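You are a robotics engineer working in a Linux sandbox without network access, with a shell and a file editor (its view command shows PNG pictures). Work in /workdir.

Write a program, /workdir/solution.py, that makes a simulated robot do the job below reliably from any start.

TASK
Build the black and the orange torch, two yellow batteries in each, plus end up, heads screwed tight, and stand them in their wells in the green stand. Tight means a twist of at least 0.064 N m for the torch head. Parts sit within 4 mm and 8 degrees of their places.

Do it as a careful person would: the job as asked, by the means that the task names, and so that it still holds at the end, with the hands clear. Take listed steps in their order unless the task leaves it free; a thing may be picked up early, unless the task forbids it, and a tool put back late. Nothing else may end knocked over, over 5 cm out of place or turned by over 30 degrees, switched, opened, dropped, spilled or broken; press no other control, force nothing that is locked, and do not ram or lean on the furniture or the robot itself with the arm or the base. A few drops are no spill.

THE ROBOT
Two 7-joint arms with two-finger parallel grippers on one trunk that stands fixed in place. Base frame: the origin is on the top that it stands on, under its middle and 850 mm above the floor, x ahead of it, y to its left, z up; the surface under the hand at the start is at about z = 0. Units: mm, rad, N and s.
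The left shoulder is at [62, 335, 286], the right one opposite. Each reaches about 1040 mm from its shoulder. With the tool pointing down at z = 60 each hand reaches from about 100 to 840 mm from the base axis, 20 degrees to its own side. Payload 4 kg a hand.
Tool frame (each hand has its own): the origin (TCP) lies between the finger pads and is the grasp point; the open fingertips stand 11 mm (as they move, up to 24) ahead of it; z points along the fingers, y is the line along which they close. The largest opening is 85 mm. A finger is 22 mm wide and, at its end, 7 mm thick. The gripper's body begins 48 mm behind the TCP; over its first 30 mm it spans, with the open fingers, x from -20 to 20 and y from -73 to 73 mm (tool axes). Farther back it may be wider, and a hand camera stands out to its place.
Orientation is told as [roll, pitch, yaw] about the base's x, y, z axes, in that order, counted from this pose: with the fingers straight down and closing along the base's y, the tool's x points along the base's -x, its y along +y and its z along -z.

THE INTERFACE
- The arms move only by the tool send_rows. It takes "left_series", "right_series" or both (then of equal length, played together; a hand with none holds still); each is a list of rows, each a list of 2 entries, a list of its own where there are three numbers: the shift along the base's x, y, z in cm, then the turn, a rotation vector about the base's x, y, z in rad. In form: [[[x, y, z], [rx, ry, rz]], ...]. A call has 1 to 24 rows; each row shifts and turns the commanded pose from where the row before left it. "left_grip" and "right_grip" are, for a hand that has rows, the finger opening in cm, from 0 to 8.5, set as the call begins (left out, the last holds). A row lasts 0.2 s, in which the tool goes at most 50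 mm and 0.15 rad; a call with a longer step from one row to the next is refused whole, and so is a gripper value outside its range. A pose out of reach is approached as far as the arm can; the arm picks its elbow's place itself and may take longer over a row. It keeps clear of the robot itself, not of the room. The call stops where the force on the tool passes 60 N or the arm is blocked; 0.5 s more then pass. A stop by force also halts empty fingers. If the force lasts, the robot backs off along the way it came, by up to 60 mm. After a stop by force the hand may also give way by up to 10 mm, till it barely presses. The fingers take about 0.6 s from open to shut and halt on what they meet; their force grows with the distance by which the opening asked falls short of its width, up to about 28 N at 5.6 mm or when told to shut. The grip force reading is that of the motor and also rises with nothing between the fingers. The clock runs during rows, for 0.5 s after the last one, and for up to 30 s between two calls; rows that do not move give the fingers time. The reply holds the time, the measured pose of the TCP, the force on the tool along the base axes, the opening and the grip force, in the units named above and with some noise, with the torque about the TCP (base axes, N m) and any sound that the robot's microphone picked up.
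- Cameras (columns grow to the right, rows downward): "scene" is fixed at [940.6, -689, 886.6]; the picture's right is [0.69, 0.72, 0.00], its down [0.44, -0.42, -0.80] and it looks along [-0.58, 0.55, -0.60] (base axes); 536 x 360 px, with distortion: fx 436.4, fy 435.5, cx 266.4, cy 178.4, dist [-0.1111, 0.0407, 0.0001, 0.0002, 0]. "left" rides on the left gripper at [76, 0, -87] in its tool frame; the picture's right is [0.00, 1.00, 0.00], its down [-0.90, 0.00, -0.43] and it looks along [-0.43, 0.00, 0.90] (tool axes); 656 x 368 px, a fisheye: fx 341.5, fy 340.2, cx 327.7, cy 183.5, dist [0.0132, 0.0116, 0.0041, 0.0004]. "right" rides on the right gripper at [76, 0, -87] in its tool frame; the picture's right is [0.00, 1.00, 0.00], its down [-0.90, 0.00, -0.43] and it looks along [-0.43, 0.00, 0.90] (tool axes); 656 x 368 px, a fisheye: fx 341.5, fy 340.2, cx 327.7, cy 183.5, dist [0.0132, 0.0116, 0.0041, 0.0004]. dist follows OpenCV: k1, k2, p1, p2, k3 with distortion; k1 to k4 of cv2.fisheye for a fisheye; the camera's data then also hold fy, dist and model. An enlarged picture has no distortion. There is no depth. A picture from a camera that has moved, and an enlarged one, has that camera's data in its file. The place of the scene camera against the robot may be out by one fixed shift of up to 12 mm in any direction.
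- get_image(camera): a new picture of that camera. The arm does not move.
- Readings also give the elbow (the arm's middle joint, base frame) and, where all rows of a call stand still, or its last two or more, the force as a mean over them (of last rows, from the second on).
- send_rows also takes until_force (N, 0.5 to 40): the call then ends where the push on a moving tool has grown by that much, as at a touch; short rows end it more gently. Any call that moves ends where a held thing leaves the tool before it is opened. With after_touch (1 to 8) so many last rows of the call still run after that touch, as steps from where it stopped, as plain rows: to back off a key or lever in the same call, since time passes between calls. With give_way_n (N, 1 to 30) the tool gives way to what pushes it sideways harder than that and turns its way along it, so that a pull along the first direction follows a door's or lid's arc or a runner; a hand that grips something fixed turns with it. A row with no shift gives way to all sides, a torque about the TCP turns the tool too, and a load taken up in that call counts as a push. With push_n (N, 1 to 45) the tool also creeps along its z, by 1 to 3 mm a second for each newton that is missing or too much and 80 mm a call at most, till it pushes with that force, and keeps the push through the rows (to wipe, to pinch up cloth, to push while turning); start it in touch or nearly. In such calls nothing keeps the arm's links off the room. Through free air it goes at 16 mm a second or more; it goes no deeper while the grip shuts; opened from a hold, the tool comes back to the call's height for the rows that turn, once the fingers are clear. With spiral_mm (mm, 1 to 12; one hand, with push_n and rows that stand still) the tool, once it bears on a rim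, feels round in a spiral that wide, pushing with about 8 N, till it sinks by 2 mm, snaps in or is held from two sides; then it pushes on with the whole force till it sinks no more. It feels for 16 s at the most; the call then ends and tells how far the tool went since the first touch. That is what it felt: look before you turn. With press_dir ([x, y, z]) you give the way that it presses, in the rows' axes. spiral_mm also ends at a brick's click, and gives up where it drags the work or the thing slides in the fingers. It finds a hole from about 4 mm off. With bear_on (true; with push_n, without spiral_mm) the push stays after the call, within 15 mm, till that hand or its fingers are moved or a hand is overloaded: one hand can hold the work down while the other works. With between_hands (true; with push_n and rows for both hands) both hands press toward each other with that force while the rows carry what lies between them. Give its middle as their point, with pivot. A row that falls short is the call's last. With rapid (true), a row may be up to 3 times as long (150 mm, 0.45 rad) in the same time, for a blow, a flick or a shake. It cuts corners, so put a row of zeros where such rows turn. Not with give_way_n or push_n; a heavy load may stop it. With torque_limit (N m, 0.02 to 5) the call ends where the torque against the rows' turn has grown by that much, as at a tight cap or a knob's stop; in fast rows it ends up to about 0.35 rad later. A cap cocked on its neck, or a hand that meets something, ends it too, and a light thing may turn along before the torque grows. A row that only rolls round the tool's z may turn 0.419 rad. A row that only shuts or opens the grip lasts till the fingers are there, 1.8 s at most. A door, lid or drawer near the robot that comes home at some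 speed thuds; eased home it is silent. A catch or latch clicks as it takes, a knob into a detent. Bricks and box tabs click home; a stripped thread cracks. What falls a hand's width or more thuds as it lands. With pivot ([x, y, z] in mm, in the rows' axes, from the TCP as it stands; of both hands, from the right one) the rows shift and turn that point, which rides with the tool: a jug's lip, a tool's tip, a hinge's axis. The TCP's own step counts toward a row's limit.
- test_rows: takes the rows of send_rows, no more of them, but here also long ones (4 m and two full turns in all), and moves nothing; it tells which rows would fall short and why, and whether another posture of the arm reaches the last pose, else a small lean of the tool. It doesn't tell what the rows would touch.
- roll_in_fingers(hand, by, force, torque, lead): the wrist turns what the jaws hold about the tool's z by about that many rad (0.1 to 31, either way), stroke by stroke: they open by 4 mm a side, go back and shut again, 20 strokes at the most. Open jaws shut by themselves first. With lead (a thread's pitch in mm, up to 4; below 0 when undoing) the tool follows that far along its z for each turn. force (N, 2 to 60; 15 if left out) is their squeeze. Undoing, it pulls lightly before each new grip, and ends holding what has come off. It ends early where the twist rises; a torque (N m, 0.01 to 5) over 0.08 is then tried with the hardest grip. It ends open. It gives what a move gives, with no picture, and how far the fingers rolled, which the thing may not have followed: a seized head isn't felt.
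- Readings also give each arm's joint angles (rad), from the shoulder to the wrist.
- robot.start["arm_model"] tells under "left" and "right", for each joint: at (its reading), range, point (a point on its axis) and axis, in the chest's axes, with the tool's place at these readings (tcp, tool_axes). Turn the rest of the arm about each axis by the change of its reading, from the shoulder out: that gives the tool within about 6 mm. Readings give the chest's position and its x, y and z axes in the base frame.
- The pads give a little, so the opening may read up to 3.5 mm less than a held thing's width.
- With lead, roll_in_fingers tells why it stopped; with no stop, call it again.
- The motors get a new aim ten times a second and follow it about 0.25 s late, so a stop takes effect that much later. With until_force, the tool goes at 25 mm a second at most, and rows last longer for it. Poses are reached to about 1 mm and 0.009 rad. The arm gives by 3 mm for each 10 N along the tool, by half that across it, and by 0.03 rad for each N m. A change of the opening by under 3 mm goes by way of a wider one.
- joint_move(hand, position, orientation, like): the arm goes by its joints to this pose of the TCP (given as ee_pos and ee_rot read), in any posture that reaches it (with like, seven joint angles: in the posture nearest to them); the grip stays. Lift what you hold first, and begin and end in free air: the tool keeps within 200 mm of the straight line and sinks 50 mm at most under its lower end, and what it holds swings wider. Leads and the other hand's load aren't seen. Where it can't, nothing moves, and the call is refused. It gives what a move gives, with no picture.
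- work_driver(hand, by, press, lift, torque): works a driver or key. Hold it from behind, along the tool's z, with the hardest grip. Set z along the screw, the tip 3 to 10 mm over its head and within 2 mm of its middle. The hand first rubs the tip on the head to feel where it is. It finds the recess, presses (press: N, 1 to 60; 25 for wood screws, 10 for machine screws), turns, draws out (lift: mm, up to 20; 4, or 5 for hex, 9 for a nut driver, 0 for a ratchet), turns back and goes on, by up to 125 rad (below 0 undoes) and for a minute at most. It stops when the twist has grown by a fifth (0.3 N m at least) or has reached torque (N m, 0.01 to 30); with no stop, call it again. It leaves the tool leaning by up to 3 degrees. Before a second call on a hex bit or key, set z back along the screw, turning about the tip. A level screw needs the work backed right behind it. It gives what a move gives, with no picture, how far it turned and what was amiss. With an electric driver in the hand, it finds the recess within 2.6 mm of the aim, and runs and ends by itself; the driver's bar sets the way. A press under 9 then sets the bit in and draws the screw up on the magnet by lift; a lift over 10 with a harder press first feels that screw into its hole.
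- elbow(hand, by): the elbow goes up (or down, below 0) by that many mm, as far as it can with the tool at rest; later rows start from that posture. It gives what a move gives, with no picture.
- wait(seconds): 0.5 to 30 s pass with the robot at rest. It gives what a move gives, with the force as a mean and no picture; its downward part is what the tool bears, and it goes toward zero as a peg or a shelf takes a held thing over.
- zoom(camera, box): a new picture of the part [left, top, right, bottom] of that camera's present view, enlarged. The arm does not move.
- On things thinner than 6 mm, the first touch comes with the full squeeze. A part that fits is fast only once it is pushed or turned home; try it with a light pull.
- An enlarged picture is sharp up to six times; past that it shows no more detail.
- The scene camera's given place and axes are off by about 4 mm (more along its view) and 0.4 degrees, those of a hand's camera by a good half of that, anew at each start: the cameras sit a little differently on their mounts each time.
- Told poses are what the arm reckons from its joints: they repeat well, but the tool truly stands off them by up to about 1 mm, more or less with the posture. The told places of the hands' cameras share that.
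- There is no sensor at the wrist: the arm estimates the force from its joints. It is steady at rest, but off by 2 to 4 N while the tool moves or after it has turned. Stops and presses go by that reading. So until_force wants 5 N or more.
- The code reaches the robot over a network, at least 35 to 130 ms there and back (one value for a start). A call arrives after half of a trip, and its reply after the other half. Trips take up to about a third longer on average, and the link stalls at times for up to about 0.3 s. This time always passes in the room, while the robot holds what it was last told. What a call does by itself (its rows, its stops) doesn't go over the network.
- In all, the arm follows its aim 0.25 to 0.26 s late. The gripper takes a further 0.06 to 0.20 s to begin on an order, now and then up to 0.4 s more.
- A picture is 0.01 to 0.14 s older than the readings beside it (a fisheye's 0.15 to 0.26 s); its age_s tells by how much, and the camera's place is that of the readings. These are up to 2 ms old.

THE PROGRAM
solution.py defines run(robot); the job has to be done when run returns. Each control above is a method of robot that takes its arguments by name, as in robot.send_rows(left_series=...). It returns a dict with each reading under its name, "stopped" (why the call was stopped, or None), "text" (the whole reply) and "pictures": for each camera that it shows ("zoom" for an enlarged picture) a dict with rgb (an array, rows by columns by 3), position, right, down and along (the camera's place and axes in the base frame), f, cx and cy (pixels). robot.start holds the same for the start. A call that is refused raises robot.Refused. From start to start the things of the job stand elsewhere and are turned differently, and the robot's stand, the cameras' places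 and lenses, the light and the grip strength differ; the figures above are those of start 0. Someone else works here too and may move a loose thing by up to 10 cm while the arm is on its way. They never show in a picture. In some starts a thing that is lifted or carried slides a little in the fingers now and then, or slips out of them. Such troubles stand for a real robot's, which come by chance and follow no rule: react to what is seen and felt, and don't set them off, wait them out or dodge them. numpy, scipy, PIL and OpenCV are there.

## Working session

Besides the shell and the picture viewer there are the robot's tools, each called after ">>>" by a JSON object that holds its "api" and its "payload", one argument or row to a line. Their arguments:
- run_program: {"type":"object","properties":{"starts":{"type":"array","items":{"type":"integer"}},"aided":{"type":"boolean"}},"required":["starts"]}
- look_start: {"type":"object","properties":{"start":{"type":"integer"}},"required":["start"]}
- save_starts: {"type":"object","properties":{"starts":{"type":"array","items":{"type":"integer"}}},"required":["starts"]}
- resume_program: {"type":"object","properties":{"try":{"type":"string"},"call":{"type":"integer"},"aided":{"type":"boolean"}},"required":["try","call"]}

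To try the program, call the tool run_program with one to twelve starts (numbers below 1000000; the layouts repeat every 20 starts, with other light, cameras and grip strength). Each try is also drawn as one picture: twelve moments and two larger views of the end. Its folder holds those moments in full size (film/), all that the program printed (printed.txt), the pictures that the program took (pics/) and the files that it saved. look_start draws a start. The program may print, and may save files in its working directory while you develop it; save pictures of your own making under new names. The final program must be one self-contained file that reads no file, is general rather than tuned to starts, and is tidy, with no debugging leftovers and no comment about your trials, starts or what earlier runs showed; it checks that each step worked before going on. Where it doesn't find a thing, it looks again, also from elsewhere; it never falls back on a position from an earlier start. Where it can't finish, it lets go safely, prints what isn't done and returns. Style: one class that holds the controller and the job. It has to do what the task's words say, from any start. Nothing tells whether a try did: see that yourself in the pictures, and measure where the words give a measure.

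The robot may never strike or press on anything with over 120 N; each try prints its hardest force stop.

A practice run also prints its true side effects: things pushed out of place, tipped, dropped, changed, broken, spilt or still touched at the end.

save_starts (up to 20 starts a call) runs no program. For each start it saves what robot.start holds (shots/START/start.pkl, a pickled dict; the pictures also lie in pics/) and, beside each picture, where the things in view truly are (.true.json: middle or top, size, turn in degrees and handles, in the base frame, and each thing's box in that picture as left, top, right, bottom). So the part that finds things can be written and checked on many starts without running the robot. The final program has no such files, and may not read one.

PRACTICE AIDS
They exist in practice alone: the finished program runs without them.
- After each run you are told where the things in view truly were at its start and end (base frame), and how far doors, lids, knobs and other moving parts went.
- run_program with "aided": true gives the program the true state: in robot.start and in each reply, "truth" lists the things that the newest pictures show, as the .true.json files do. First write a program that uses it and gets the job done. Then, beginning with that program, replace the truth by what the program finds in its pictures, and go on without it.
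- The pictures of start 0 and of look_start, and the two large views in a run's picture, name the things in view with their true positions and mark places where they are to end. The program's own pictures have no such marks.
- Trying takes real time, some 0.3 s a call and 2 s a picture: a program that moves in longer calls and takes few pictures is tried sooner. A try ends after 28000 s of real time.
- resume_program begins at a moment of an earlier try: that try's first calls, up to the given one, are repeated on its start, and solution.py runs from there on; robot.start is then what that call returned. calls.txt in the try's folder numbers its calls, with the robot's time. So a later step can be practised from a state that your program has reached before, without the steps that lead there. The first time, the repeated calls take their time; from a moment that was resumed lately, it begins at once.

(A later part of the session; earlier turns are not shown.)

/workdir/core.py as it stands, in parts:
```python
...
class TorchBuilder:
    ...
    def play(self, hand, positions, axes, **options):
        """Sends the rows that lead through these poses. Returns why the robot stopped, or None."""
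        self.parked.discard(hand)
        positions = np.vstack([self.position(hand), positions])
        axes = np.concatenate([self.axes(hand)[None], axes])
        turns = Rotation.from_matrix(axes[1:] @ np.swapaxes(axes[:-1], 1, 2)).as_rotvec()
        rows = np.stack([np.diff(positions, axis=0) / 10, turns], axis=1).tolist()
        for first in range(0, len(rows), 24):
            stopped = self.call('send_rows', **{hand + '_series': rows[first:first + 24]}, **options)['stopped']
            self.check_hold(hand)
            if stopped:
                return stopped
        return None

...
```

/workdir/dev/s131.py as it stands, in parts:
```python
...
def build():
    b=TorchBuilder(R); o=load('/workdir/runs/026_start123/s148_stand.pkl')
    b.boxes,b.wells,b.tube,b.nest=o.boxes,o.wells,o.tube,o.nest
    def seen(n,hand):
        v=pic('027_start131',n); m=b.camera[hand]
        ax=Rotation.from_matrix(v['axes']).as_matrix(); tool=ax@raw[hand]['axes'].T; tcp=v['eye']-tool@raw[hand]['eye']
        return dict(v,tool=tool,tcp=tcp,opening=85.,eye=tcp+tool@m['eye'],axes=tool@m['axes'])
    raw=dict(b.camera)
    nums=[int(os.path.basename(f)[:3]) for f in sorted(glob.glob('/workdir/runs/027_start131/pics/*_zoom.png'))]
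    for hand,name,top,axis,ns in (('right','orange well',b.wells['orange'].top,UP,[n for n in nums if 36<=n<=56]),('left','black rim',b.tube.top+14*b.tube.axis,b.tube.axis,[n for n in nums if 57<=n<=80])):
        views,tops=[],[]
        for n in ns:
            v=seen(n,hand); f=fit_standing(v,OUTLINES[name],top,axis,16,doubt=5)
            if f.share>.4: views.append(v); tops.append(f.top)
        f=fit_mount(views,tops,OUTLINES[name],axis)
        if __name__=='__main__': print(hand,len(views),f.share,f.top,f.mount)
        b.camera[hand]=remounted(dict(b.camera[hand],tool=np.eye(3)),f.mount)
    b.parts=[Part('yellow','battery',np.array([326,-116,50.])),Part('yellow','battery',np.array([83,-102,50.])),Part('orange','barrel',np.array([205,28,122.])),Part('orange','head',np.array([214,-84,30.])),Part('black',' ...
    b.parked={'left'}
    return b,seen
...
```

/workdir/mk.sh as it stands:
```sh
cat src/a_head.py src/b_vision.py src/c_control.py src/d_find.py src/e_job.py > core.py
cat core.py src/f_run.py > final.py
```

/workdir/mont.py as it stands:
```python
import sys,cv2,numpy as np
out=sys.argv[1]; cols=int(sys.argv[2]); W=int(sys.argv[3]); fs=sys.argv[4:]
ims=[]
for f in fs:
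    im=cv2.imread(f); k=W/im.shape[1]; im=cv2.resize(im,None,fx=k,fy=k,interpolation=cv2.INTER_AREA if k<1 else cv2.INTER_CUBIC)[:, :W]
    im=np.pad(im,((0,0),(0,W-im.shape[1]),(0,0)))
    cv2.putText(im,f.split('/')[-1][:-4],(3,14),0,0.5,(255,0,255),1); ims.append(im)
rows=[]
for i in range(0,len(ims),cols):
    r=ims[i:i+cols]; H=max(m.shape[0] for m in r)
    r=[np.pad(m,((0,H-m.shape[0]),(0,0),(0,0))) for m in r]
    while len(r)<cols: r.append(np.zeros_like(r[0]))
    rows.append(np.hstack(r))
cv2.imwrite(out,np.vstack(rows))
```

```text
truly, at the end (base frame, mm): torch barrel middle [444.0, -183.0, 67.0], turned -121.0 degrees; long life battery middle [445.0, -269.0, 97.0], turned 66.0 degrees; long life battery middle [444.0, -184.0, 47.0], turned 178.0 degrees; torch barrel middle [445.0, -267.0, 67.0], turned -121.0 degrees; long life battery middle [444.0, -185.0, 97.0], turned 171.0 degrees; long life battery middle [445.0, -269.0, 47.0], turned 99.0 degrees; torch head middle [444.0, -184.0, 133.0], turned -143.0 degrees; torch head middle [445.0, -268.0, 133.0], turned -78.0 degrees; tester contact slider middle [280.0, -477.0, 40.0], slid to 30.0 (shut 0.0, open 30.0); acrylic post middle [145.0, 566.0, 39.0], turned -90.0 degrees; battery test button middle [242.0, -470.0, 26.0], slid to -0.0 (shut 0.0, open 3.0); acrylic post middle [145.0, 614.0, 39.0], turned -90.0 degrees; battery tester middle [267.0, -435.0, 24.0], turned -90.0 degrees; post holder middle [145.0, 590.0, 10.0], turned -90.0 degrees; blackened torch bulb middle [415.0, -450.0, 19.0], turned -90.0 degrees; optical fibre middle [359.0, 309.0, 106.0]
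truly, parts that move: inspection lamp switch turns from -18 (shut) to 18 (open) degrees: -18 at the start, -18 to -18 on the way, -18 at the end; black torch switch slides from 0 (shut) to 7 (open) mm: -0 at the start, -0 to -0 on the way, -0 at the end; sprung fixture plate slides from 0 (shut) to 4 (open) mm: -0 at the start, -0 to 0.4 on the way, -0 at the end; limit switch roller lever turns from 0 (shut) to 9 (open) degrees: -0 at the start, -0 to 0.5 on the way, -0 at the end; orange torch switch slides from 0 (shut) to 7 (open) mm: 0 at the start, 0 to 0 on the way, -0 at the end; blue torch switch slides from 0 (shut) to 7 (open) mm: 0 at the start, 0 to 0 on the way, 0 at the end; red torch switch slides from 0 (shut) to 7 (open) mm: 0 at the start, 0 to 0 on the way, 0 at the end; tester contact slider slides from 0 (shut) to 30 (open) mm: 30 at the start, 30 to 30 on the way, 30 at the end
Both torches are built and stand in their wells.

start 156: the program ran to its end; ended at 548 s after 323 calls; force stops 0; side effects: none; picture: runs/032_start156/film.png
truly, at the start (base frame, mm): torch barrel middle [388.0, 170.0, 162.0], turned -81.0 degrees; long life battery middle [263.0, -22.0, 25.0], turned 120.0 degrees; long life battery middle [314.0, -154.0, 25.0], turned 152.0 degrees; torch barrel middle [162.0, 92.0, 61.0], turned 134.0 degrees; long life battery middle [129.0, -193.0, 25.0], turned 150.0 degrees; long life battery middle [168.0, -23.0, 25.0], turned 95.0 degrees; torch head middle [373.0, 77.0, 51.0], turned -90.0 degrees; torch head middle [245.0, -145.0, 15.0], turned -81.0 degrees; black torch switch middle [370.0, 165.0, 181.0], slid to -0.0 (shut 0.0, open 7.0); optical fibre middle [422.0, 174.0, 97.0];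 optical fibre middle [359.0, 209.0, 106.0]; sprung fixture plate middle [374.0, 145.0, 57.0], slid to -0.0 (shut 0.0, open 4.0); limit switch roller lever middle [343.0, 15.0, 26.0], turned to -0.0 degrees (shut 0.0, open 9.0); banana plug middle [498.0, 59.0, 6.0], turned -62.0 degrees; rechargeable battery middle [295.0, -344.0, 29.0], turned -90.0 degrees; alkaline battery middle [347.0, -346.0, 29.0], turned -40.0 degrees
truly, at the end (base frame, mm): torch barrel middle [445.0, -283.0, 67.0], turned -135.0 degrees; long life battery middle [446.0, -284.0, 47.0], turned 90.0 degrees; long life battery middle [446.0, -367.0, 47.0], turned 87.0 degrees; torch barrel middle [446.0, -366.0, 67.0], turned -149.0 degrees; long life battery middle [445.0, -367.0, 97.0], turned 128.0 degrees; long life battery middle [446.0, -284.0, 97.0], turned 86.0 degrees; torch head middle [446.0, -283.0, 133.0], turned 155.0 degrees; torch head middle [446.0, -367.0, 133.0], turned -119.0 degrees; tester contact slider middle [280.0, -577.0, 40.0], slid to 30.0 (shut 0.0, open 30.0); battery test button middle [242.0, -570.0, 26.0], slid to -0.0 (shut 0.0, open 3.0); battery tester middle [267.0, -535.0, 24.0], turned -90.0 degrees; acrylic post middle [145.0, 514.0, 39.0], turned -90.0 degrees; blackened torch bulb middle [415.0, -550.0, 19.0], turned -90.0 degrees; torch head middle [550.0, -538.0, 135.0], turned -87.0 degrees; acrylic post middle [145.0, 466.0, 39.0], turned -90.0 degrees; torch bulb middle [415.0, -510.0, 19.0], turned -90.0 degrees
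truly, parts that move: black torch switch slides from 0 (shut) to 7 (open) mm: -0 at the start, -0 to 0.1 on the way, -0 at the end; sprung fixture plate slides from 0 (shut) to 4 (open) mm: -0 at the start, -0 to 0.5 on the way, -0 at the end; limit switch roller lever turns from 0 (shut) to 9 (open) degrees: -0 at the start, -0 to 0.6 on the way, -0 at the end; orange torch switch slides from 0 (shut) to 7 (open) mm: 0 at the start, 0 to 0 on the way, -0 at the end; blue torch switch slides from 0 (shut) to 7 (open) mm: 0 at the start, 0 to 0 on the way, 0 at the end; red torch switch slides from 0 (shut) to 7 (open) mm: 0 at the start, 0 to 0 on the way, 0 at the end; tester contact slider slides from 0 (shut) to 30 (open) mm: 30 at the start, 30 to 30 on the way, 30 at the end; battery test button slides from 0 (shut) to 3 (open) mm: -0 at the start, -0 to -0 on the way, -0 at the end
Both torches are built and stand in their wells.

start 157: the program ran to its end; ended at 557 s after 328 calls; force stops 0; side effects: none; picture: runs/032_start157/film.png
truly, at the start (base frame, mm): torch barrel middle [388.0, 170.0, 162.0], turned -81.0 degrees; long life battery middle [168.0, 87.0, 25.0], turned 39.0 degrees; long life battery middle [249.0, -134.0, 25.0], turned -178.0 degrees; torch barrel middle [214.0, -53.0, 61.0], turned 52.0 degrees; long life battery middle [295.0, -174.0, 25.0], turned -2.0 degrees; long life battery middle [348.0, -142.0, 25.0], turned -109.0 degrees; torch head middle [373.0, 77.0, 51.0], turned -90.0 degrees; torch head middle [253.0, -247.0, 15.0], turned -59.0 degrees; inspection lamp switch middle [525.0, -198.0, 441.0], turned to -18.0 degrees (shut -18.0, open 18.0); black torch switch middle [370.0, 165.0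, 181.0], slid to -0.0 (shut 0.0, open 7.0); optical fibre middle [422.0, 174.0, 97.0]; optical fibre middle [359.0, 209.0, 106.0]; optical fibre middle [399.0, -52.0, 60.0]; sprung fixture plate middle [374.0, 145.0, 57.0], slid to -0.0 (shut 0.0, open 4.0); limit switch roller lever middle [343.0, 15.0, 26.0], turned to -0.0 degrees (shut 0.0, open 9.0); banana plug middle [498.0, 59.0, 6.0], turned -62.0 degrees
truly, at the end (base frame, mm): torch barrel middle [445.0, -283.0, 67.0], turned 149.0 degrees; long life battery middle [444.0, -283.0, 47.0], turned -79.0 degrees; long life battery middle [445.0, -368.0, 47.0], turned 145.0 degrees; torch barrel middle [445.0, -367.0, 67.0], turned -151.0 degrees; long life battery middle [445.0, -368.0, 97.0], turned -39.0 degrees; torch head middle [445.0, -283.0, 133.0], turned -127.0 degrees; torch head middle [445.0, -367.0, 133.0], turned -79.0 degrees; tester contact slider middle [280.0, -577.0, 40.0], slid to 30.0 (shut 0.0, open 30.0); battery test button middle [242.0, -570.0, 26.0], slid to -0.0 (shut 0.0, open 3.0); battery tester middle [267.0, -535.0, 24.0], turned -90.0 degrees; acrylic post middle [145.0, 514.0, 39.0], turned -90.0 degrees; blackened torch bulb middle [415.0, -550.0, 19.0], turned -90.0 degrees; acrylic post middle [145.0, 466.0, 39.0], turned -90.0 degrees; torch head middle [550.0, -538.0, 135.0], turned -87.0 degrees; torch bulb middle [415.0, -510.0, 19.0], turned -90.0 degrees; rechargeable battery middle [295.0, -401.0, 29.0], turned -65.0 degrees
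truly, parts that move: inspection lamp switch turns from -18 (shut) to 18 (open) degrees: -18 at the start, -18 to -18 on the way, -18 at the end; black torch switch slides from 0 (shut) to 7 (open) mm: -0 at the start, -0 to -0 on the way, -0 at the end; sprung fixture plate slides from 0 (shut) to 4 (open) mm: -0 at the start, -0 to 0.1 on the way, -0 at the end; limit switch roller lever turns from 0 (shut) to 9 (open) degrees: -0 at the start, -0 to -0 on the way, -0 at the end; orange torch switch slides from 0 (shut) to 7 (open) mm: 0 at the start, 0 to 0 on the way, -0 at the end; red torch switch slides from 0 (shut) to 7 (open) mm: 0 at the start, 0 to 0 on the way, 0 at the end; tester contact slider slides from 0 (shut) to 30 (open) mm: 30 at the start, 30 to 30 on the way, 30 at the end; battery test button slides from 0 (shut) to 3 (open) mm: -0 at the start, -0 to -0 on the way, -0 at the end
the left hand missed the yellow battery
the yellow battery is not where it was
Both torches are built and stand in their wells.

start 158: the program ran to its end; ended at 546 s after 327 calls; force stops 0; side effects: none; picture: runs/032_start158/film.png
truly, at the start (base frame, mm): torch barrel middle [388.0, 220.0, 162.0], turned -81.0 degrees; long life battery middle [99.0, -77.0, 25.0], turned -65.0 degrees; long life battery middle [500.0, 157.0, 25.0], turned 177.0 degrees; torch barrel middle [228.0, 23.0, 61.0], turned 74.0 degrees; long life battery middle [370.0, -139.0, 25.0], turned -167.0 degrees; long life battery middle [93.0, 25.0, 25.0], turned 1.0 degrees; torch head middle [373.0, 127.0, 51.0], turned -90.0 degrees; torch head middle [304.0, -125.0, 15.0], turned -69.0 degrees; black torch switch middle [370.0, 215.0, 181.0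], slid to -0.0 (shut 0.0, open 7.0); optical fibre middle [422.0, 224.0, 97.0]; optical fibre middle [359.0, 259.0, 106.0]; sprung fixture plate middle [374.0, 195.0, 57.0], slid to -0.0 (shut 0.0, open 4.0); optical fibre middle [399.0, -2.0, 60.0]; orange torch switch middle [246.0, 18.0, 79.0], slid to 0.0 (shut 0.0, open 7.0); limit switch roller lever middle [343.0, 65.0, 26.0], turned to -0.0 degrees (shut 0.0, open 9.0); banana plug middle [498.0, 109.0, 6.0], turned -62.0 degrees
truly, at the end (base frame, mm): torch barrel middle [445.0, -233.0, 67.0], turned -90.0 degrees; long life battery middle [445.0, -319.0, 97.0], turned -74.0 degrees; long life battery middle [446.0, -234.0, 47.0], turned 172.0 degrees; torch barrel middle [445.0, -317.0, 67.0], turned -151.0 degrees; long life battery middle [446.0, -234.0, 97.0], turned -143.0 degrees; long life battery middle [445.0, -319.0, 47.0], turned -171.0 degrees; torch head middle [445.0, -233.0, 133.0], turned -127.0 degrees; torch head middle [445.0, -318.0, 133.0], turned -110.0 degrees; tester contact slider middle [280.0, -527.0, 40.0], slid to 30.0 (shut 0.0, open 30.0); battery test button middle [242.0, -520.0, 26.0], slid to -0.0 (shut 0.0, open 3.0); acrylic post middle [145.0, 564.0, 39.0], turned -90.0 degrees; battery tester middle [267.0, -485.0, 24.0], turned -90.0 degrees; acrylic post middle [145.0, 516.0, 39.0], turned -90.0 degrees; blackened torch bulb middle [415.0, -500.0, 19.0], turned -90.0 degrees; post holder middle [145.0, 540.0, 10.0], turned -90.0 degrees; torch head middle [550.0, -488.0, 135.0], turned -87.0 degrees
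truly, parts that move: black torch switch slides from 0 (shut) to 7 (open) mm: -0 at the start, -0 to -0 on the way, -0 at the end; sprung fixture plate slides from 0 (shut) to 4 (open) mm: -0 at the start, -0 to 0.1 on the way, -0 at the end; orange torch switch slides from 0 (shut) to 7 (open) mm: 0 at the start, 0 to 0 on the way, -0 at the end; limit switch roller lever turns from 0 (shut) to 9 (open) degrees: -0 at the start, -0 to -0 on the way, -0 at the end; blue torch switch slides from 0 (shut) to 7 (open) mm: 0 at the start, 0 to 0 on the way, 0 at the end; red torch switch slides from 0 (shut) to 7 (open) mm: 0 at the start, 0 to 0 on the way, 0 at the end; tester contact slider slides from 0 (shut) to 30 (open) mm: 30 at the start, 30 to 30 on the way, 30 at the end; battery test button slides from 0 (shut) to 3 (open) mm: -0 at the start, -0 to -0 on the way, -0 at the end
Both torches are built and stand in their wells.

start 159: the program ran to its end; ended at 528 s after 305 calls; force stops 0; side effects: none; picture: runs/032_start159/film.png
truly, at the start (base frame, mm): torch barrel middle [338.0, 270.0, 162.0], turned -81.0 degrees; long life battery middle [46.0, -141.0, 25.0], turned 166.0 degrees; long life battery middle [209.0, -157.0, 25.0], turned -39.0 degrees; torch barrel middle [101.0, -95.0, 61.0], turned -89.0 degrees; long life battery middle [317.0, -116.0, 25.0], turned -147.0 degrees; long life battery middle [154.0, -40.0, 25.0], turned 92.0 degrees; torch head middle [323.0, 177.0, 51.0], turned -90.0 degrees; torch head middle [242.0, -56.0, 15.0], turned -57.0 degrees; torch head middle [500.0, -308.0, 135.0], turned -82.0 degrees; inspection lamp switch middle [475.0, -98.0, 441.0], turned to -18.0 degrees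 (shut -18.0, open 18.0); torch head middle [500.0, -373.0, 135.0], turned -102.0 degrees; black torch switch middle [320.0, 265.0, 181.0], slid to -0.0 (shut 0.0, open 7.0); torch head middle [500.0, -438.0, 135.0], turned -87.0 degrees; red torch switch middle [481.0, -369.0, 87.0], slid to 0.0 (shut 0.0, open 7.0); torch middle [499.0, -308.0, 69.0], turned -82.0 degrees; torch middle [499.0, -372.0, 69.0], turned -102.0 degrees
truly, at the end (base frame, mm): torch barrel middle [395.0, -183.0, 67.0], turned -106.0 degrees; long life battery middle [395.0, -268.0, 97.0], turned 46.0 degrees; long life battery middle [395.0, -268.0, 47.0], turned -152.0 degrees; torch barrel middle [395.0, -267.0, 67.0], turned -121.0 degrees; long life battery middle [396.0, -184.0, 97.0], turned -124.0 degrees; long life battery middle [396.0, -184.0, 47.0], turned 136.0 degrees; torch head middle [396.0, -183.0, 133.0], turned -148.0 degrees; torch head middle [395.0, -267.0, 133.0], turned -142.0 degrees; tester contact slider middle [230.0, -477.0, 40.0], slid to 30.0 (shut 0.0, open 30.0); battery test button middle [192.0, -470.0, 26.0], slid to -0.0 (shut 0.0, open 3.0); torch head middle [500.0, -438.0, 135.0], turned -87.0 degrees; blackened torch bulb middle [365.0, -450.0, 19.0], turned -90.0 degrees; acrylic post middle [95.0, 566.0, 39.0], turned -90.0 degrees; acrylic post middle [95.0, 614.0, 39.0], turned -90.0 degrees; battery tester middle [217.0, -435.0, 24.0], turned -90.0 degrees; optical fibre middle [309.0, 309.0, 106.0]
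truly, parts that move: inspection lamp switch turns from -18 (shut) to 18 (open) degrees: -18 at the start, -18 to -18 on the way, -18 at the end; black torch switch slides from 0 (shut) to 7 (open) mm: -0 at the start, -0 to -0 on the way, -0 at the end; red torch switch slides from 0 (shut) to 7 (open) mm: 0 at the start, 0 to 0 on the way, 0 at the end; orange torch switch slides from 0 (shut) to 7 (open) mm: 0 at the start, 0 to 0 on the way, 0 at the end; blue torch switch slides from 0 (shut) to 7 (open) mm: 0 at the start, 0 to 0 on the way, 0 at the end; tester contact slider slides from 0 (shut) to 30 (open) mm: 30 at the start, 30 to 30 on the way, 30 at the end; battery test button slides from 0 (shut) to 3 (open) mm: -0 at the start, -0 to -0 on the way, -0 at the end; green torch switch slides from 0 (shut) to 7 (open) mm: 0 at the start, 0 to 0 on the way, 0 at the end
Both torches are built and stand in their wells.

start 160: the program ran to its end; ended at 643 s after 350 calls; force stops 0; side effects: none; picture: runs/032_start160/film.png
truly, at the start (base frame, mm): torch barrel middle [338.0, 270.0, 162.0], turned -81.0 degrees; long life battery middle [493.0, 229.0, 25.0], turned -31.0 degrees; long life battery middle [284.0, -174.0, 25.0], turned -2.0 degrees; torch barrel middle [287.0, -124.0, 61.0], turned -67.0 degrees; long life battery middle [71.0, -133.0, 25.0], turned 52.0 degrees; long life battery middle [157.0, 161.0, 25.0], turned 106.0 degrees; torch head middle [323.0, 177.0, 51.0], turned -90.0 degrees; torch head middle [207.0, -97.0, 15.0], turned -87.0 degrees; inspection lamp switch middle [475.0, -98.0, 441.0], turned to -18.0 degrees (shut -18.0, open 18.0); torch head middle [500.0, -308.0, 135.0], turned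 -82.0 degrees; black torch switch middle [320.0, 265.0, 181.0], slid to -0.0 (shut 0.0, open 7.0); torch head middle [500.0, -373.0, 135.0], turned -102.0 degrees; torch middle [499.0, -308.0, 69.0], turned -82.0 degrees; red torch switch middle [481.0, -369.0, 87.0], slid to 0.0 (shut 0.0, open 7.0); torch head middle [500.0, -438.0, 135.0], turned -87.0 degrees; alkaline battery middle [297.0, -246.0, 29.0], turned -40.0 degrees
truly, at the end (base frame, mm): torch barrel middle [395.0, -182.0, 67.0], turned -106.0 degrees; torch barrel middle [395.0, -268.0, 67.0], turned -136.0 degrees; long life battery middle [395.0, -182.0, 97.0], turned 38.0 degrees; torch head middle [396.0, -182.0, 133.0], turned -160.0 degrees; torch head middle [396.0, -268.0, 133.0], turned -94.0 degrees; tester contact slider middle [230.0, -477.0, 40.0], slid to 30.0 (shut 0.0, open 30.0); battery test button middle [192.0, -470.0, 26.0], slid to -0.0 (shut 0.0, open 3.0); torch head middle [500.0, -438.0, 135.0], turned -87.0 degrees; blackened torch bulb middle [365.0, -450.0, 19.0], turned -90.0 degrees; acrylic post middle [95.0, 566.0, 39.0], turned -90.0 degrees; acrylic post middle [95.0, 614.0, 39.0], turned -90.0 degrees; battery tester middle [217.0, -435.0, 24.0], turned -90.0 degrees; optical fibre middle [309.0, 309.0, 106.0]; torch bulb middle [365.0, -410.0, 19.0], turned -90.0 degrees; bulb rack middle [365.0, -430.0, 8.0], turned -90.0 degrees; torch head middle [500.0, -373.0, 135.0], turned -102.0 degrees
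truly, parts that move: inspection lamp switch turns from -18 (shut) to 18 (open) degrees: -18 at the start, -18 to -18 on the way, -18 at the end; black torch switch slides from 0 (shut) to 7 (open) mm: -0 at the start, -0 to -0 on the way, -0 at the end; red torch switch slides from 0 (shut) to 7 (open) mm: 0 at the start, 0 to 0 on the way, 0 at the end; orange torch switch slides from 0 (shut) to 7 (open) mm: 0 at the start, 0 to 0 on the way, -0 at the end; sprung fixture plate slides from 0 (shut) to 4 (open) mm: -0 at the start, -0 to -0 on the way, -0 at the end; blue torch switch slides from 0 (shut) to 7 (open) mm: 0 at the start, 0 to 0 on the way, 0 at the end; limit switch roller lever turns from 0 (shut) to 9 (open) degrees: -0 at the start, -0 to -0 on the way, -0 at the end; tester contact slider slides from 0 (shut) to 30 (open) mm: 30 at the start, 30 to 30 on the way, 30 at the end
the left hand missed the yellow battery
the yellow battery is not where it was
Both torches are built and stand in their wells.

start 161: the program ran to its end; ended at 641 s after 382 calls; force stops 0; side effects: none; picture: runs/032_start161/film.png
truly, at the start (base frame, mm): torch barrel middle [388.0, 170.0, 162.0], turned -81.0 degrees; long life battery middle [272.0, -200.0, 25.0], turned 123.0 degrees; long life battery middle [205.0, -276.0, 25.0], turned 170.0 degrees; torch barrel middle [188.0, -91.0, 61.0], turned 55.0 degrees; long life battery middle [261.0, 125.0, 25.0], turned -134.0 degrees; long life battery middle [217.0, -198.0, 25.0], turned -85.0 degrees; torch head middle [373.0, 77.0, 51.0], turned -90.0 degrees; torch head middle [330.0, -262.0, 15.0], turned -65.0 degrees; black torch switch middle [370.0, 165.0, 181.0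], slid to -0.0 (shut 0.0, open 7.0); inspection lamp switch middle [525.0, -198.0, 441.0], turned to -18.0 degrees (shut -18.0, open 18.0); optical fibre middle [422.0, 174.0, 97.0]; optical fibre middle [359.0, 209.0, 106.0]; sprung fixture plate middle [374.0, 145.0, 57.0], slid to -0.0 (shut 0.0, open 4.0); torch head middle [550.0, -408.0, 135.0], turned -82.0 degrees; alkaline battery middle [347.0, -346.0, 29.0], turned -40.0 degrees; blue torch switch middle [531.0, -410.0, 87.0], slid to 0.0 (shut 0.0, open 7.0)
truly, at the end (base frame, mm): torch barrel middle [446.0, -283.0, 67.0], turned -135.0 degrees; long life battery middle [445.0, -284.0, 97.0], turned 98.0 degrees; long life battery middle [445.0, -369.0, 97.0], turned 140.0 degrees; torch barrel middle [445.0, -367.0, 67.0], turned -149.0 degrees; long life battery middle [446.0, -284.0, 47.0], turned -139.0 degrees; long life battery middle [445.0, -369.0, 47.0], turned -113.0 degrees; torch head middle [446.0, -283.0, 133.0], turned 130.0 degrees; torch head middle [445.0, -368.0, 133.0], turned -105.0 degrees; tester contact slider middle [280.0, -577.0, 40.0], slid to 30.0 (shut 0.0, open 30.0); battery test button middle [242.0, -570.0, 26.0], slid to -0.0 (shut 0.0, open 3.0); battery tester middle [267.0, -535.0, 24.0], turned -90.0 degrees; acrylic post middle [145.0, 514.0, 39.0], turned -90.0 degrees; blackened torch bulb middle [415.0, -550.0, 19.0], turned -90.0 degrees; torch head middle [550.0, -538.0, 135.0], turned -87.0 degrees; acrylic post middle [145.0, 466.0, 39.0], turned -90.0 degrees; torch bulb middle [415.0, -510.0, 19.0], turned -90.0 degrees
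truly, parts that move: black torch switch slides from 0 (shut) to 7 (open) mm: -0 at the start, -0 to -0 on the way, -0 at the end; inspection lamp switch turns from -18 (shut) to 18 (open) degrees: -18 at the start, -18 to -18 on the way, -18 at the end; sprung fixture plate slides from 0 (shut) to 4 (open) mm: -0 at the start, -0 to 0.4 on the way, -0 at the end; blue torch switch slides from 0 (shut) to 7 (open) mm: 0 at the start, 0 to 0 on the way, 0 at the end; orange torch switch slides from 0 (shut) to 7 (open) mm: 0 at the start, 0 to 0 on the way, 0 at the end; red torch switch slides from 0 (shut) to 7 (open) mm: 0 at the start, 0 to 0 on the way, 0 at the end; tester contact slider slides from 0 (shut) to 30 (open) mm: 30 at the start, 30 to 30 on the way, 30 at the end; battery test button slides from 0 (shut) to 3 (open) mm: -0 at the start, -0 to -0 on the way, -0 at the end
the yellow battery slipped from the left hand
the orange barrel slipped from the right hand
the orange barrel slipped from the right hand
Both torches are built and stand in their wells.

start 162: the program ran to its end; ended at 576 s after 323 calls; force stops 0; side effects: none; picture: runs/032_start162/film.png
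truly, at the start (base frame, mm): torch barrel middle [388.0, 120.0, 162.0], turned -81.0 degrees; long life battery middle [209.0, -205.0, 25.0], turned 78.0 degrees; long life battery middle [401.0, -267.0, 25.0], turned -93.0 degrees; torch barrel middle [228.0, -124.0, 61.0], turned 7.0 degrees; long life battery middle [29.0, -126.0, 25.0], turned 64.0 degrees; long life battery middle [285.0, 50.0, 25.0], turned 89.0 degrees; torch head middle [373.0, 27.0, 51.0], turned -90.0 degrees; torch head middle [273.0, -277.0, 15.0], turned -61.0 degrees; black torch switch middle [370.0, 115.0, 181.0], slid to -0.0 (shut 0.0, open 7.0); optical fibre middle [422.0, 124.0, 97.0]; optical fibre middle [358.0, 159.0, 106.0]; sprung fixture plate middle [374.0, 95.0, 57.0], slid to -0.0 (shut 0.0, open 4.0); banana plug middle [498.0, 9.0, 6.0], turned -62.0 degrees; optical fibre middle [399.0, -102.0, 60.0]; black test lead middle [635.0, -44.0, 8.0]; torch head middle [550.0, -458.0, 135.0], turned -82.0 degrees
truly, at the end (base frame, mm): torch barrel middle [445.0, -334.0, 67.0], turned -149.0 degrees; long life battery middle [444.0, -335.0, 97.0], turned 35.0 degrees; long life battery middle [444.0, -419.0, 47.0], turned -128.0 degrees; torch barrel middle [444.0, -417.0, 67.0], turned -150.0 degrees; long life battery middle [444.0, -418.0, 97.0], turned 41.0 degrees; long life battery middle [444.0, -335.0, 47.0], turned 37.0 degrees; torch head middle [445.0, -334.0, 133.0], turned 128.0 degrees; torch head middle [444.0, -418.0, 133.0], turned -93.0 degrees; tester contact slider middle [280.0, -627.0, 40.0], slid to 30.0 (shut 0.0, open 30.0); battery test button middle [242.0, -620.0, 26.0], slid to -0.0 (shut 0.0, open 3.0); battery tester middle [267.0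, -585.0, 24.0], turned -90.0 degrees; rechargeable battery middle [295.0, -451.0, 29.0], turned -65.0 degrees; alkaline battery middle [243.0, -449.0, 29.0], turned -115.0 degrees; zinc carbon battery middle [347.0, -453.0, 29.0], turned -15.0 degrees; blackened torch bulb middle [415.0, -600.0, 19.0], turned -90.0 degrees; torch bulb middle [415.0, -560.0, 19.0], turned -90.0 degrees
truly, parts that move: black torch switch slides from 0 (shut) to 7 (open) mm: -0 at the start, -0 to -0 on the way, -0 at the end; sprung fixture plate slides from 0 (shut) to 4 (open) mm: -0 at the start, -0 to 0.3 on the way, -0 at the end; limit switch roller lever turns from 0 (shut) to 9 (open) degrees: -0 at the start, -0 to 0.2 on the way, -0 at the end; orange torch switch slides from 0 (shut) to 7 (open) mm: 0 at the start, 0 to 7 on the way, 7 at the end; blue torch switch slides from 0 (shut) to 7 (open) mm: 0 at the start, 0 to 0 on the way, 0 at the end; red torch switch slides from 0 (shut) to 7 (open) mm: 0 at the start, 0 to 0 on the way, 0 at the end; tester contact slider slides from 0 (shut) to 30 (open) mm: 30 at the start, 30 to 30 on the way, 30 at the end; battery test button slides from 0 (shut) to 3 (open) mm: -0 at the start, -0 to -0 on the way, -0 at the end
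Both torches are built and stand in their wells.

start 163: the program ran to its end; ended at 565 s after 335 calls; force stops 0; side effects: none; picture: runs/032_start163/film.png
truly, at the start (base frame, mm): torch barrel middle [338.0, 270.0, 162.0], turned -81.0 degrees; long life battery middle [119.0, -51.0, 25.0], turned 20.0 degrees; long life battery middle [215.0, 48.0, 25.0], turned 21.0 degrees; torch barrel middle [299.0, -130.0, 61.0], turned -44.0 degrees; long life battery middle [213.0, 200.0, 25.0], turned 135.0 degrees; long life battery middle [28.0, -136.0, 25.0], turned 139.0 degrees; torch head middle [323.0, 177.0, 51.0], turned -90.0 degrees; torch head middle [259.0, -57.0, 15.0], turned -81.0 degrees; black torch switch middle [320.0, 265.0, 181.0], slid to -0.0 (shut 0.0, open 7.0); optical fibre middle [372.0, 274.0, 97.0]; optical fibre middle [309.0, 309.0, 106.0]; optical fibre middle [350.0, 48.0, 60.0]; sprung fixture plate middle [324.0, 245.0, 57.0], slid to -0.0 (shut 0.0, open 4.0); torch head middle [500.0, -308.0, 135.0], turned -82.0 degrees; torch bulb middle [565.0, -43.0, 40.0], turned 160.0 degrees; limit switch roller lever middle [293.0, 115.0, 26.0], turned to -0.0 degrees (shut 0.0, open 9.0)
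truly, at the end (base frame, mm): torch barrel middle [394.0, -182.0, 67.0], turned -151.0 degrees; long life battery middle [394.0, -267.0, 47.0], turned -95.0 degrees; long life battery middle [394.0, -184.0, 97.0], turned -4.0 degrees; torch barrel middle [395.0, -266.0, 67.0], turned -135.0 degrees; long life battery middle [394.0, -184.0, 47.0], turned 90.0 degrees; long life battery middle [394.0, -267.0, 97.0], turned 141.0 degrees; torch head middle [394.0, -183.0, 133.0], turned 170.0 degrees; torch head middle [395.0, -267.0, 133.0], turned -91.0 degrees; tester contact slider middle [230.0, -477.0, 40.0], slid to 30.0 (shut 0.0, open 30.0); torch head middle [500.0, -438.0, 135.0], turned -87.0 degrees; battery test button middle [192.0, -470.0, 26.0], slid to -0.0 (shut 0.0, open 3.0); blackened torch bulb middle [365.0, -450.0, 19.0], turned -90.0 degrees; acrylic post middle [95.0, 566.0, 39.0], turned -90.0 degrees; green torch switch middle [481.0, -439.0, 87.0], slid to 0.0 (shut 0.0, open 7.0); acrylic post middle [95.0, 614.0, 39.0], turned -90.0 degrees; battery tester middle [217.0, -435.0, 24.0], turned -90.0 degrees
truly, parts that move: black torch switch slides from 0 (shut) to 7 (open) mm: -0 at the start, -0 to -0 on the way, -0 at the end; sprung fixture plate slides from 0 (shut) to 4 (open) mm: -0 at the start, -0 to 0.2 on the way, -0 at the end; limit switch roller lever turns from 0 (shut) to 9 (open) degrees: -0 at the start, -0 to -0 on the way, -0 at the end; orange torch switch slides from 0 (shut) to 7 (open) mm: 0 at the start, 0 to 0 on the way, 0 at the end; blue torch switch slides from 0 (shut) to 7 (open) mm: 0 at the start, 0 to 0 on the way, 0 at the end; red torch switch slides from 0 (shut) to 7 (open) mm: 0 at the start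, 0 to 0 on the way, 0 at the end; tester contact slider slides from 0 (shut) to 30 (open) mm: 30 at the start, 30 to 30 on the way, 30 at the end; battery test button slides from 0 (shut) to 3 (open) mm: -0 at the start, -0 to -0 on the way, -0 at the end
the right hand missed the yellow battery
the yellow battery is not where it was
Both torches are built and stand in their wells.
```

```bash
cd /workdir && ls runs/032_start162/pics/*.png | xargs -n1 basename | sed 's/_zoom.png//' | tr '\n' ' '; echo; sed -n 170,323p runs/032_start162/calls.txt | sed 's/send_rows/r/; s/ s / /' | tr '\n' ';'; grep -l "switch.*to 7 on the way" -r runs/*/printed.txt | head; ls runs/032_start162/pics | grep -c true
```

```text
000_left.png 000_right.png 000_scene.png 003_right.png 004 005_left.png 006 007 008 010 011 012 013 014 015 017 018_right.png 019 020 021 023 036_right.png 037 041 043 047 052 054 061 063 067 072 074 082 094 095 106 111 123 124 132 136 154 165 166 175 178 190 202 203 213 216 225 226 240 244 254 255 265 275 284 285 294 298 309 310 319 322 340 354 355 365 
170 275.0 zoom;171 275.2 zoom;172 276.3 r;173 277.1 r;174 277.9 r;175 278.8 r;176 283.9 r;177 285.0 r;178 286.2 r;179 287.2 r;180 287.4 zoom;181 288.6 r;182 291.2 r;183 291.3 zoom;184 293.9 r;185 294.8 r;186 297.0 r;187 298.7 r;188 299.9 r;189 302.2 r;190 304.2 r;191 304.4 zoom;192 304.6 zoom;193 306.0 r;194 306.8 r;195 309.0 r;196 310.4 r;197 331.2 r;198 333.5 r;199 334.8 r;200 336.3 r;201 343.9 r;202 345.1 r;203 346.4 r;204 347.6 r;205 347.7 zoom;206 349.2 r;207 352.0 r;208 352.2 zoom;209 353.8 r;210 354.6 r;211 355.4 r;212 356.2 r;213 358.5 r;214 360.2 r;215 361.4 r;216 363.7 r;217 365.9 r;218 366.0 zoom;219 366.2 zoom;220 367.3 r;221 368.1 r;222 368.9 r;223 369.7 r;224 373.4 r;225 374.4 r;226 375.6 r;227 376.9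 r;228 377.0 zoom;229 380.6 r;230 383.0 r;231 386.7 joint_move;232 388.0 r;233 390.4 r;234 393.4 r;235 396.8 joint_move;236 398.8 r;237 398.9 zoom;238 400.5 r;239 401.3 r;240 403.8 r;241 404.8 r;242 406.0 r;243 408.6 r;244 411.1 r;245 411.3 zoom;246 411.4 zoom;247 412.5 r;248 413.3 r;249 414.2 r;250 415.0 r;251 418.8 r;252 419.8 r;253 421.1 r;254 422.3 r;255 422.4 zoom;256 423.8 r;257 426.6 r;258 429.4 r;259 429.5 zoom;260 430.8 r;261 431.6 r;262 433.2 r;263 434.8 r;264 437.2 r;265 438.7 r;266 439.9 r;267 442.8 r;268 445.2 r;269 445.4 zoom;270 445.5 zoom;271 446.6 r;272 447.4 r;273 448.3 r;274 450.5 r;275 451.7 r;276 452.9 r;277 454.2 r;278 454.3 zoom;279 455.4 r;280 456.7 r;281 456.8 zoom;282 457.9 r;283 458.8 r;284 459.8 r;285 462.2 r;286 463.9 r;287 505.1 roll_in_fingers;288 517.4 roll_in_fingers;289 518.6 r;290 521.0 r;291 523.1 r;292 525.9 joint_move;293 527.0 r;294 530.1 r;295 533.1 joint_move;296 535.4 r;297 535.6 zoom;298 536.7 r;299 538.5 joint_move;300 539.3 r;301 540.2 r;302 541.0 r;303 543.2 r;304 544.9 r;305 548.0 r;306 550.5 r;307 552.8 r;308 554.8 joint_move;309 556.9 r;310 558.7 joint_move;311 558.8 zoom;312 559.0 zoom;313 560.3 r;314 561.1 r;315 561.9 r;316 562.7 r;317 567.5 r;318 568.8 r;319 570.0 r;320 571.5 r;321 571.6 zoom;322 573.9 r;323 575.5 joint_move;0
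```

```bash
cd /workdir && A=runs/032_start162/pics; B=runs/031_start142/pics; python3 mont.py /tmp/chk.png 4 380 $A/190_zoom.png $A/202_zoom.png $A/203_zoom.png $A/213_zoom.png $A/240_zoom.png $A/354_zoom.png $B/220_zoom.png $B/230_zoom.png; sed -n 195,222p runs/031_start142/calls.txt | sed 's/send_rows/r/; s/ s / /' | tr '\n' ';'; cat mkdev.sh; ls dev
```

```text
195 312.7 r;196 313.7 r;197 313.8 zoom;198 315.0 r;199 317.4 r;200 317.5 zoom;201 320.1 r;202 320.9 r;203 323.2 r;204 324.9 r;205 326.1 r;206 328.3 r;207 330.3 r;208 330.4 zoom;209 330.5 zoom;210 331.9 r;211 332.6 r;212 334.8 r;213 336.0 r;214 354.9 r;215 356.2 r;216 362.2 r;217 363.8 r;218 365.2 r;219 366.4 r;220 367.6 r;221 380.0 r;222 381.2 r;sh mk.sh; cat core.py dev/dbg2.py dev/${1:-r0}.py > solution.py; python3 -c "import solution"
cal.py
cal2.py
cb.py
cf.py
core_old.py
dbg.py
dbg2.py
drops.py
e1.py
e2.py
e3.py
e4.py
e5.py
e6.py
e7.py
e8.py
ed.py
ex.py
fi.py
g1.py
g2.py
g3.py
g4.py
gauges.pkl
lib.py
mg.py
ml.py
mock.py
mock2.py
mock3.py
off.py
ortho.py
p131.py
r0.py
r1.py
r2.py
r3.py
rect.py
reg.pkl
reg1.py
reg2.py
rim.py
s131.pkl
s131.py
sv.py
syn.py
t1.py
t10.py
t11.py
t12.py
t13.py
t14.py
t15.py
t16.py
t17.py
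t18.py
t19.py
t2.py
t3.py
t4.py
t5.py
t6.py
t7.py
t8.py
t9.py
tri.py
tri1.py
u131.py
u132.py
u133.py
u134.py
u135.py
u136.py
u137.py
u138.py
u139.py
u140.py
wire.py
```

View /tmp/chk.png

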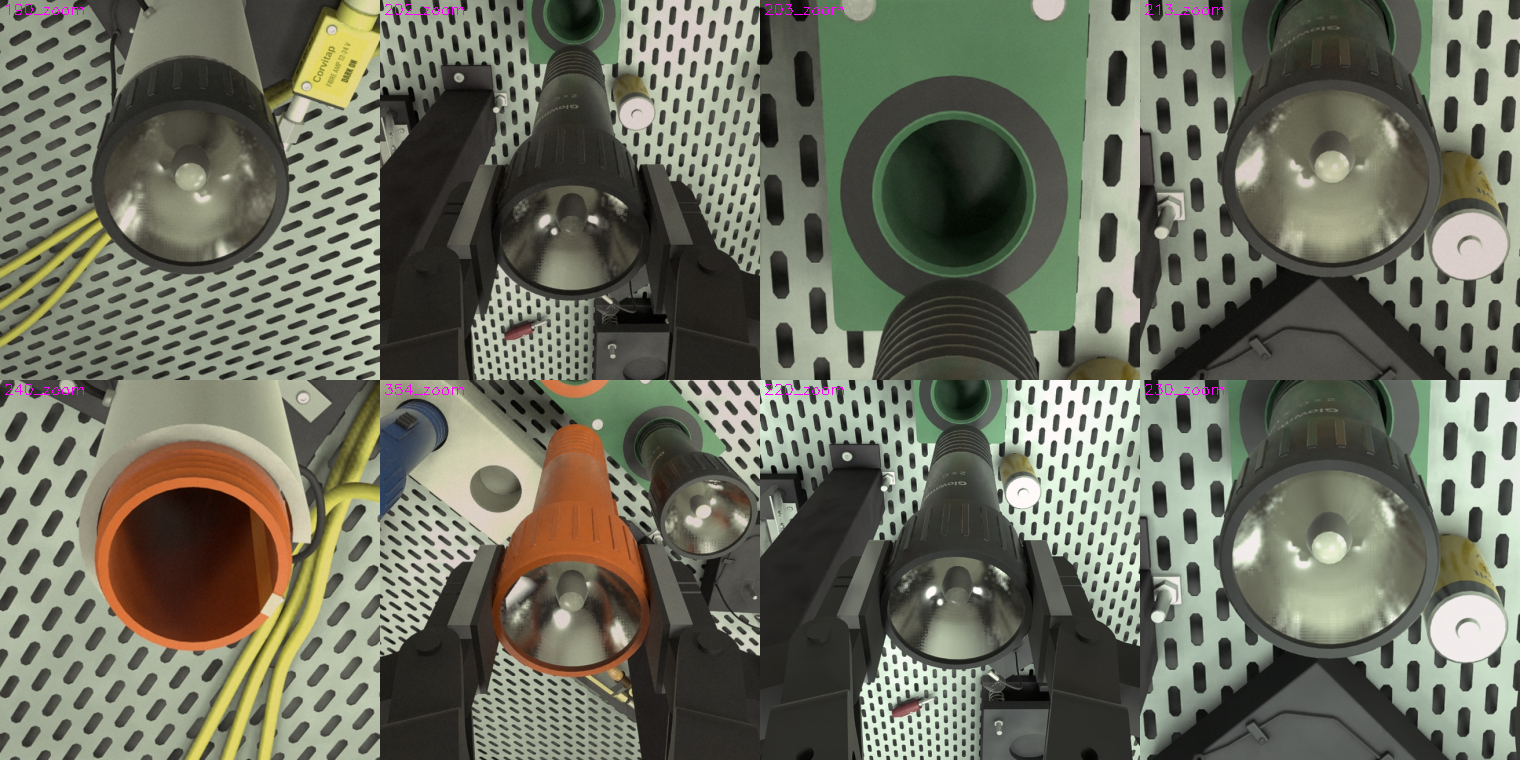

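```bash
cd /workdir && A=runs/032_start162/pics; B=runs/031_start142/pics; python3 mont.py /tmp/chk.png 3 400 $A/216_zoom.png $A/225_zoom.png $A/226_zoom.png $B/242_zoom.png $B/243_zoom.png $B/262_zoom.png; cat dev/r3.py dev/dbg2.py; cat lg.sh
```

```text
def run(robot):
    b = begin(robot, '/workdir/dev/s131.pkl')
    try:
        old = b.boxes[len(MAST)]; boxes = FURNITURE + [0, 0, 0, 0, old[4], 0, 0, 0]
        boxes[:, :2] = old[:2] + boxes[:, :2] @ turn(old[4] * UP)[:2, :2].T
        b.boxes = np.vstack([MAST, boxes])
        robot.start['arm_model'] = pickle.load(open('/workdir/shots/131/start.pkl', 'rb'))['arm_model']
        b.stand('black')
        print('ok')
    except Exception:
        print(traceback.format_exc())
    finish()


# ---- development only ----
import pickle, time as _time, traceback, os
np.set_printoptions(precision=2, suppress=True, linewidth=200)
B = None
class _P(pickle.Pickler):
    def persistent_id(self, o): return o.__name__ if o is Part or o is Seat or o is Grasp else None
class _U(pickle.Unpickler):
    def persistent_load(self, n): return globals()[n]
_print = print; _LOG = []; _SAID = []
def _write(*a):
    if not _LOG: _LOG.append(open('log.txt', 'w'))
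    _print(*a, file=_LOG[0], flush=True)
def print(*a):
    _write(*a); _SAID.append(f'#{B.n} ' + ' '.join(map(str, a))[:400])
def log(*a):
    _write(f'#{B.n} t{B.state.get("clock", 0):.0f}', *a)
def draw(view, outline, top, axis, im=None, col=(255, 0, 255)):
    im = view['rgb'].copy() if im is None else im
    for p in contour_in(view, outline, top, axis)[1]:
        cv2.circle(im, (int(p[0] * 16), int(p[1] * 16)), 16, col, -1, cv2.LINE_AA, 4)
    return im
_fit = fit; FITS = []
def fit(views, outline, top, axis, *a, **k):
    f = _fit(views, outline, top, axis, *a, **k)
    name = next(n for n, o in OUTLINES.items() if o is outline)
    if not B.quiet or f.share > .45:
        log(f'      fit {name} top {f.top} axis {f.axis.round(3)} share {f.share:.2f} n {f.count}')
        B.k += 1; FITS.append((B.n, name, f.top, f.axis, f.share, len(views)))
        im = draw(views[0], outline, f.top, f.axis)
        cv2.putText(im, f'{B.n} {name} {f.share:.2f}', (5, 25), 0, .8, (255, 0, 0), 2)
        cv2.imwrite(f'f{B.n:03d}_{B.k:03d}.jpg', im[..., ::-1])
    return f
class Dev(TorchBuilder):
    n = 0; k = 0; quiet = False; verbose = True; nest_level = 0
    def call(self, control, **a):
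        self.n += 1
        try:
            r = super().call(control, **a)
        except Trouble as t:
            log('REFUSED', control, t); raise
        l = self.state
        if 'truth' in r and control in ('zoom', 'get_image'):
            self.truths[self.n] = r['truth']
        if control not in ('zoom', 'get_image'):
            for h in [h for h in HANDS if h + '_series' in a or a.get('hand') == h] or HANDS:
                log(f"        {control[:4]} {h[0]} n{len(a.get(h+'_series',[]))} p{l[h+'_ee_pos']} F{l[h+'_wrist_force']} w{l[h+'_grip_width']} g{l[h+'_grasp_force']} e{norm(self.posture(h,self.position(h),self.axes(h)[:,2])[0]-l[h+'_elbow']):.0f} q{np.round(l[h+'_joint angles'],1).tolist() if len(a.get(h+'_series',[0]*9))>3 else ''}",
                    {k: v for k, v in a.items() if 'series' not in k and k not in ('hand', 'press_dir', 'position', 'orientation', 'like')} or '', ('STOP ' + l['stopped']) if l['stopped'] else '')
            ex = [x for x in r['text'].split('\n') if not x.startswith(('clock', 'left_', 'right_', 'chest', 'left joints allow', 'right joints allow', 'stopped'))]
            ex = [x for x in ex if not x.startswith('hardest')]
            if ex: log('        >>', ex)
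            if any('leant' in x or 'struck' in x for x in ex): print(ex)
        return r
    def make_view(self, camera, picture):
        v = super().make_view(camera, picture)
        self.views[self.n] = {k: x for k, x in v.items() if k not in ('planes', 'rgb')}
        if self.n: cv2.imwrite(f'v{self.n:03d}.png', v['rgb'][..., ::-1])
        return v
    def recognise(self, *a):
        self.quiet = True
        try: return super().recognise(*a)
        finally: self.quiet = False
    def snap(self, tag):
        d = {k: v for k, v in self.__dict__.items() if k not in ('robot', 'views', 'truths')}
        d['state'] = {k: v for k, v in d['state'].items() if k != 'pictures'}
        d['camera'] = {c: {k: x for k, x in v.items() if k != 'planes'} for c, v in d['camera'].items()}
        with open(f's{self.n:03d}_{tag}.pkl', 'wb') as f: _P(f).dump(d)
def _short(x):
    if isinstance(x, Part): return f'<{x} {x.top} {x.axis}>'
    if isinstance(x, Seat): return f'<seat {x.outline} {x.top}>'
    if isinstance(x, Grasp): return f'<grasp {x.hand} {x.position} z{x.axes[:,2]} x{x.axes[:,0]} o{x.opening} {x.direct}>'
    if isinstance(x, Fit): return f'<fit {x.top} {x.axis.round(3)} {x.share:.2f} m{x.mount.round(4)}>'
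    if isinstance(x, (list, tuple)): return '[' + ' '.join(map(_short, x[:8])) + ']'
    if isinstance(x, dict) or callable(x): return '.'
    if isinstance(x, np.ndarray): return str(x) if x.size < 4 else '..'
    return f'{x:.2f}' if isinstance(x, float) else str(x)
def _wrap(name, snap=False):
    inner = getattr(Dev, name)
    def f(self, *a, **k):
        if snap: self.snap(name)
        log(' ' * self.nest_level + name, *map(_short, a)); self.nest_level += 1
        try:
            r = inner(self, *a, **k)
            if r is not None: log(' ' * self.nest_level + '=', _short(r))
            if name == 'gauge': log(' ' * self.nest_level + 'hold', _short(self.hold[a[0]]), self.hold[a[0]].key)
            if name == 'examine': log(' ' * self.nest_level + 'key', a[1].key)
            if name == 'calibrate': log('camera', self.camera[a[0]]['eye'])
            return r
        finally: self.nest_level -= 1
    setattr(Dev, name, f)
for _n in ('mount_barrel', 'load_batteries', 'fit_head', 'stand', 'bring'): _wrap(_n, True)
for _n in ('spot_wells calibrate search recognise examine confirm sits count_batteries gauge plan_grasp take pick hand_over lower '
           'feel_in insert set_down screw withdraw examine_end turn_in put_down lay_down').split(): _wrap(_n)
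_wr = Dev.winding_route
def _winding(self, *a):
    r = _wr(self, *a); log(' ' * self.nest_level + 'winding_route', a[0], a[1], None if r is None else len(r[0])); return r
Dev.winding_route = _winding
def begin(robot, snap=None):
    global B
    Dev.views = {}; Dev.truths = {}
    if snap:
        B = Dev.__new__(Dev); B.__dict__.update(_U(open(snap, 'rb')).load()); B.robot = robot; B.nest_level = 0
        B.state = {**B.state, **robot.start}
    else:
        B = Dev(robot)
    return B
def finish():
    pickle.dump((B.views, B.truths, FITS), open('views.pkl', 'wb'))
    log('END cpu', round(_time.process_time()))
    _print('\n'.join(x[:90] if len(_SAID) > 4 and 'Traceback' not in x else x for x in (_SAID if len(_SAID) < 9 else _SAID[:5] + _SAID[-3:])))
# lg.sh run [from] [to] : log without motion lines
f=$(ls -d runs/$1*)/log.txt
[ -f $f ] || f=$(dirname $f)/printed.txt
awk -v a=${2:-0} -v b=${3:-99999} '{ if (substr($1,1,1)=="#") n=substr($1,2)+0; if (n>=a && n<=b) print }' $f
```

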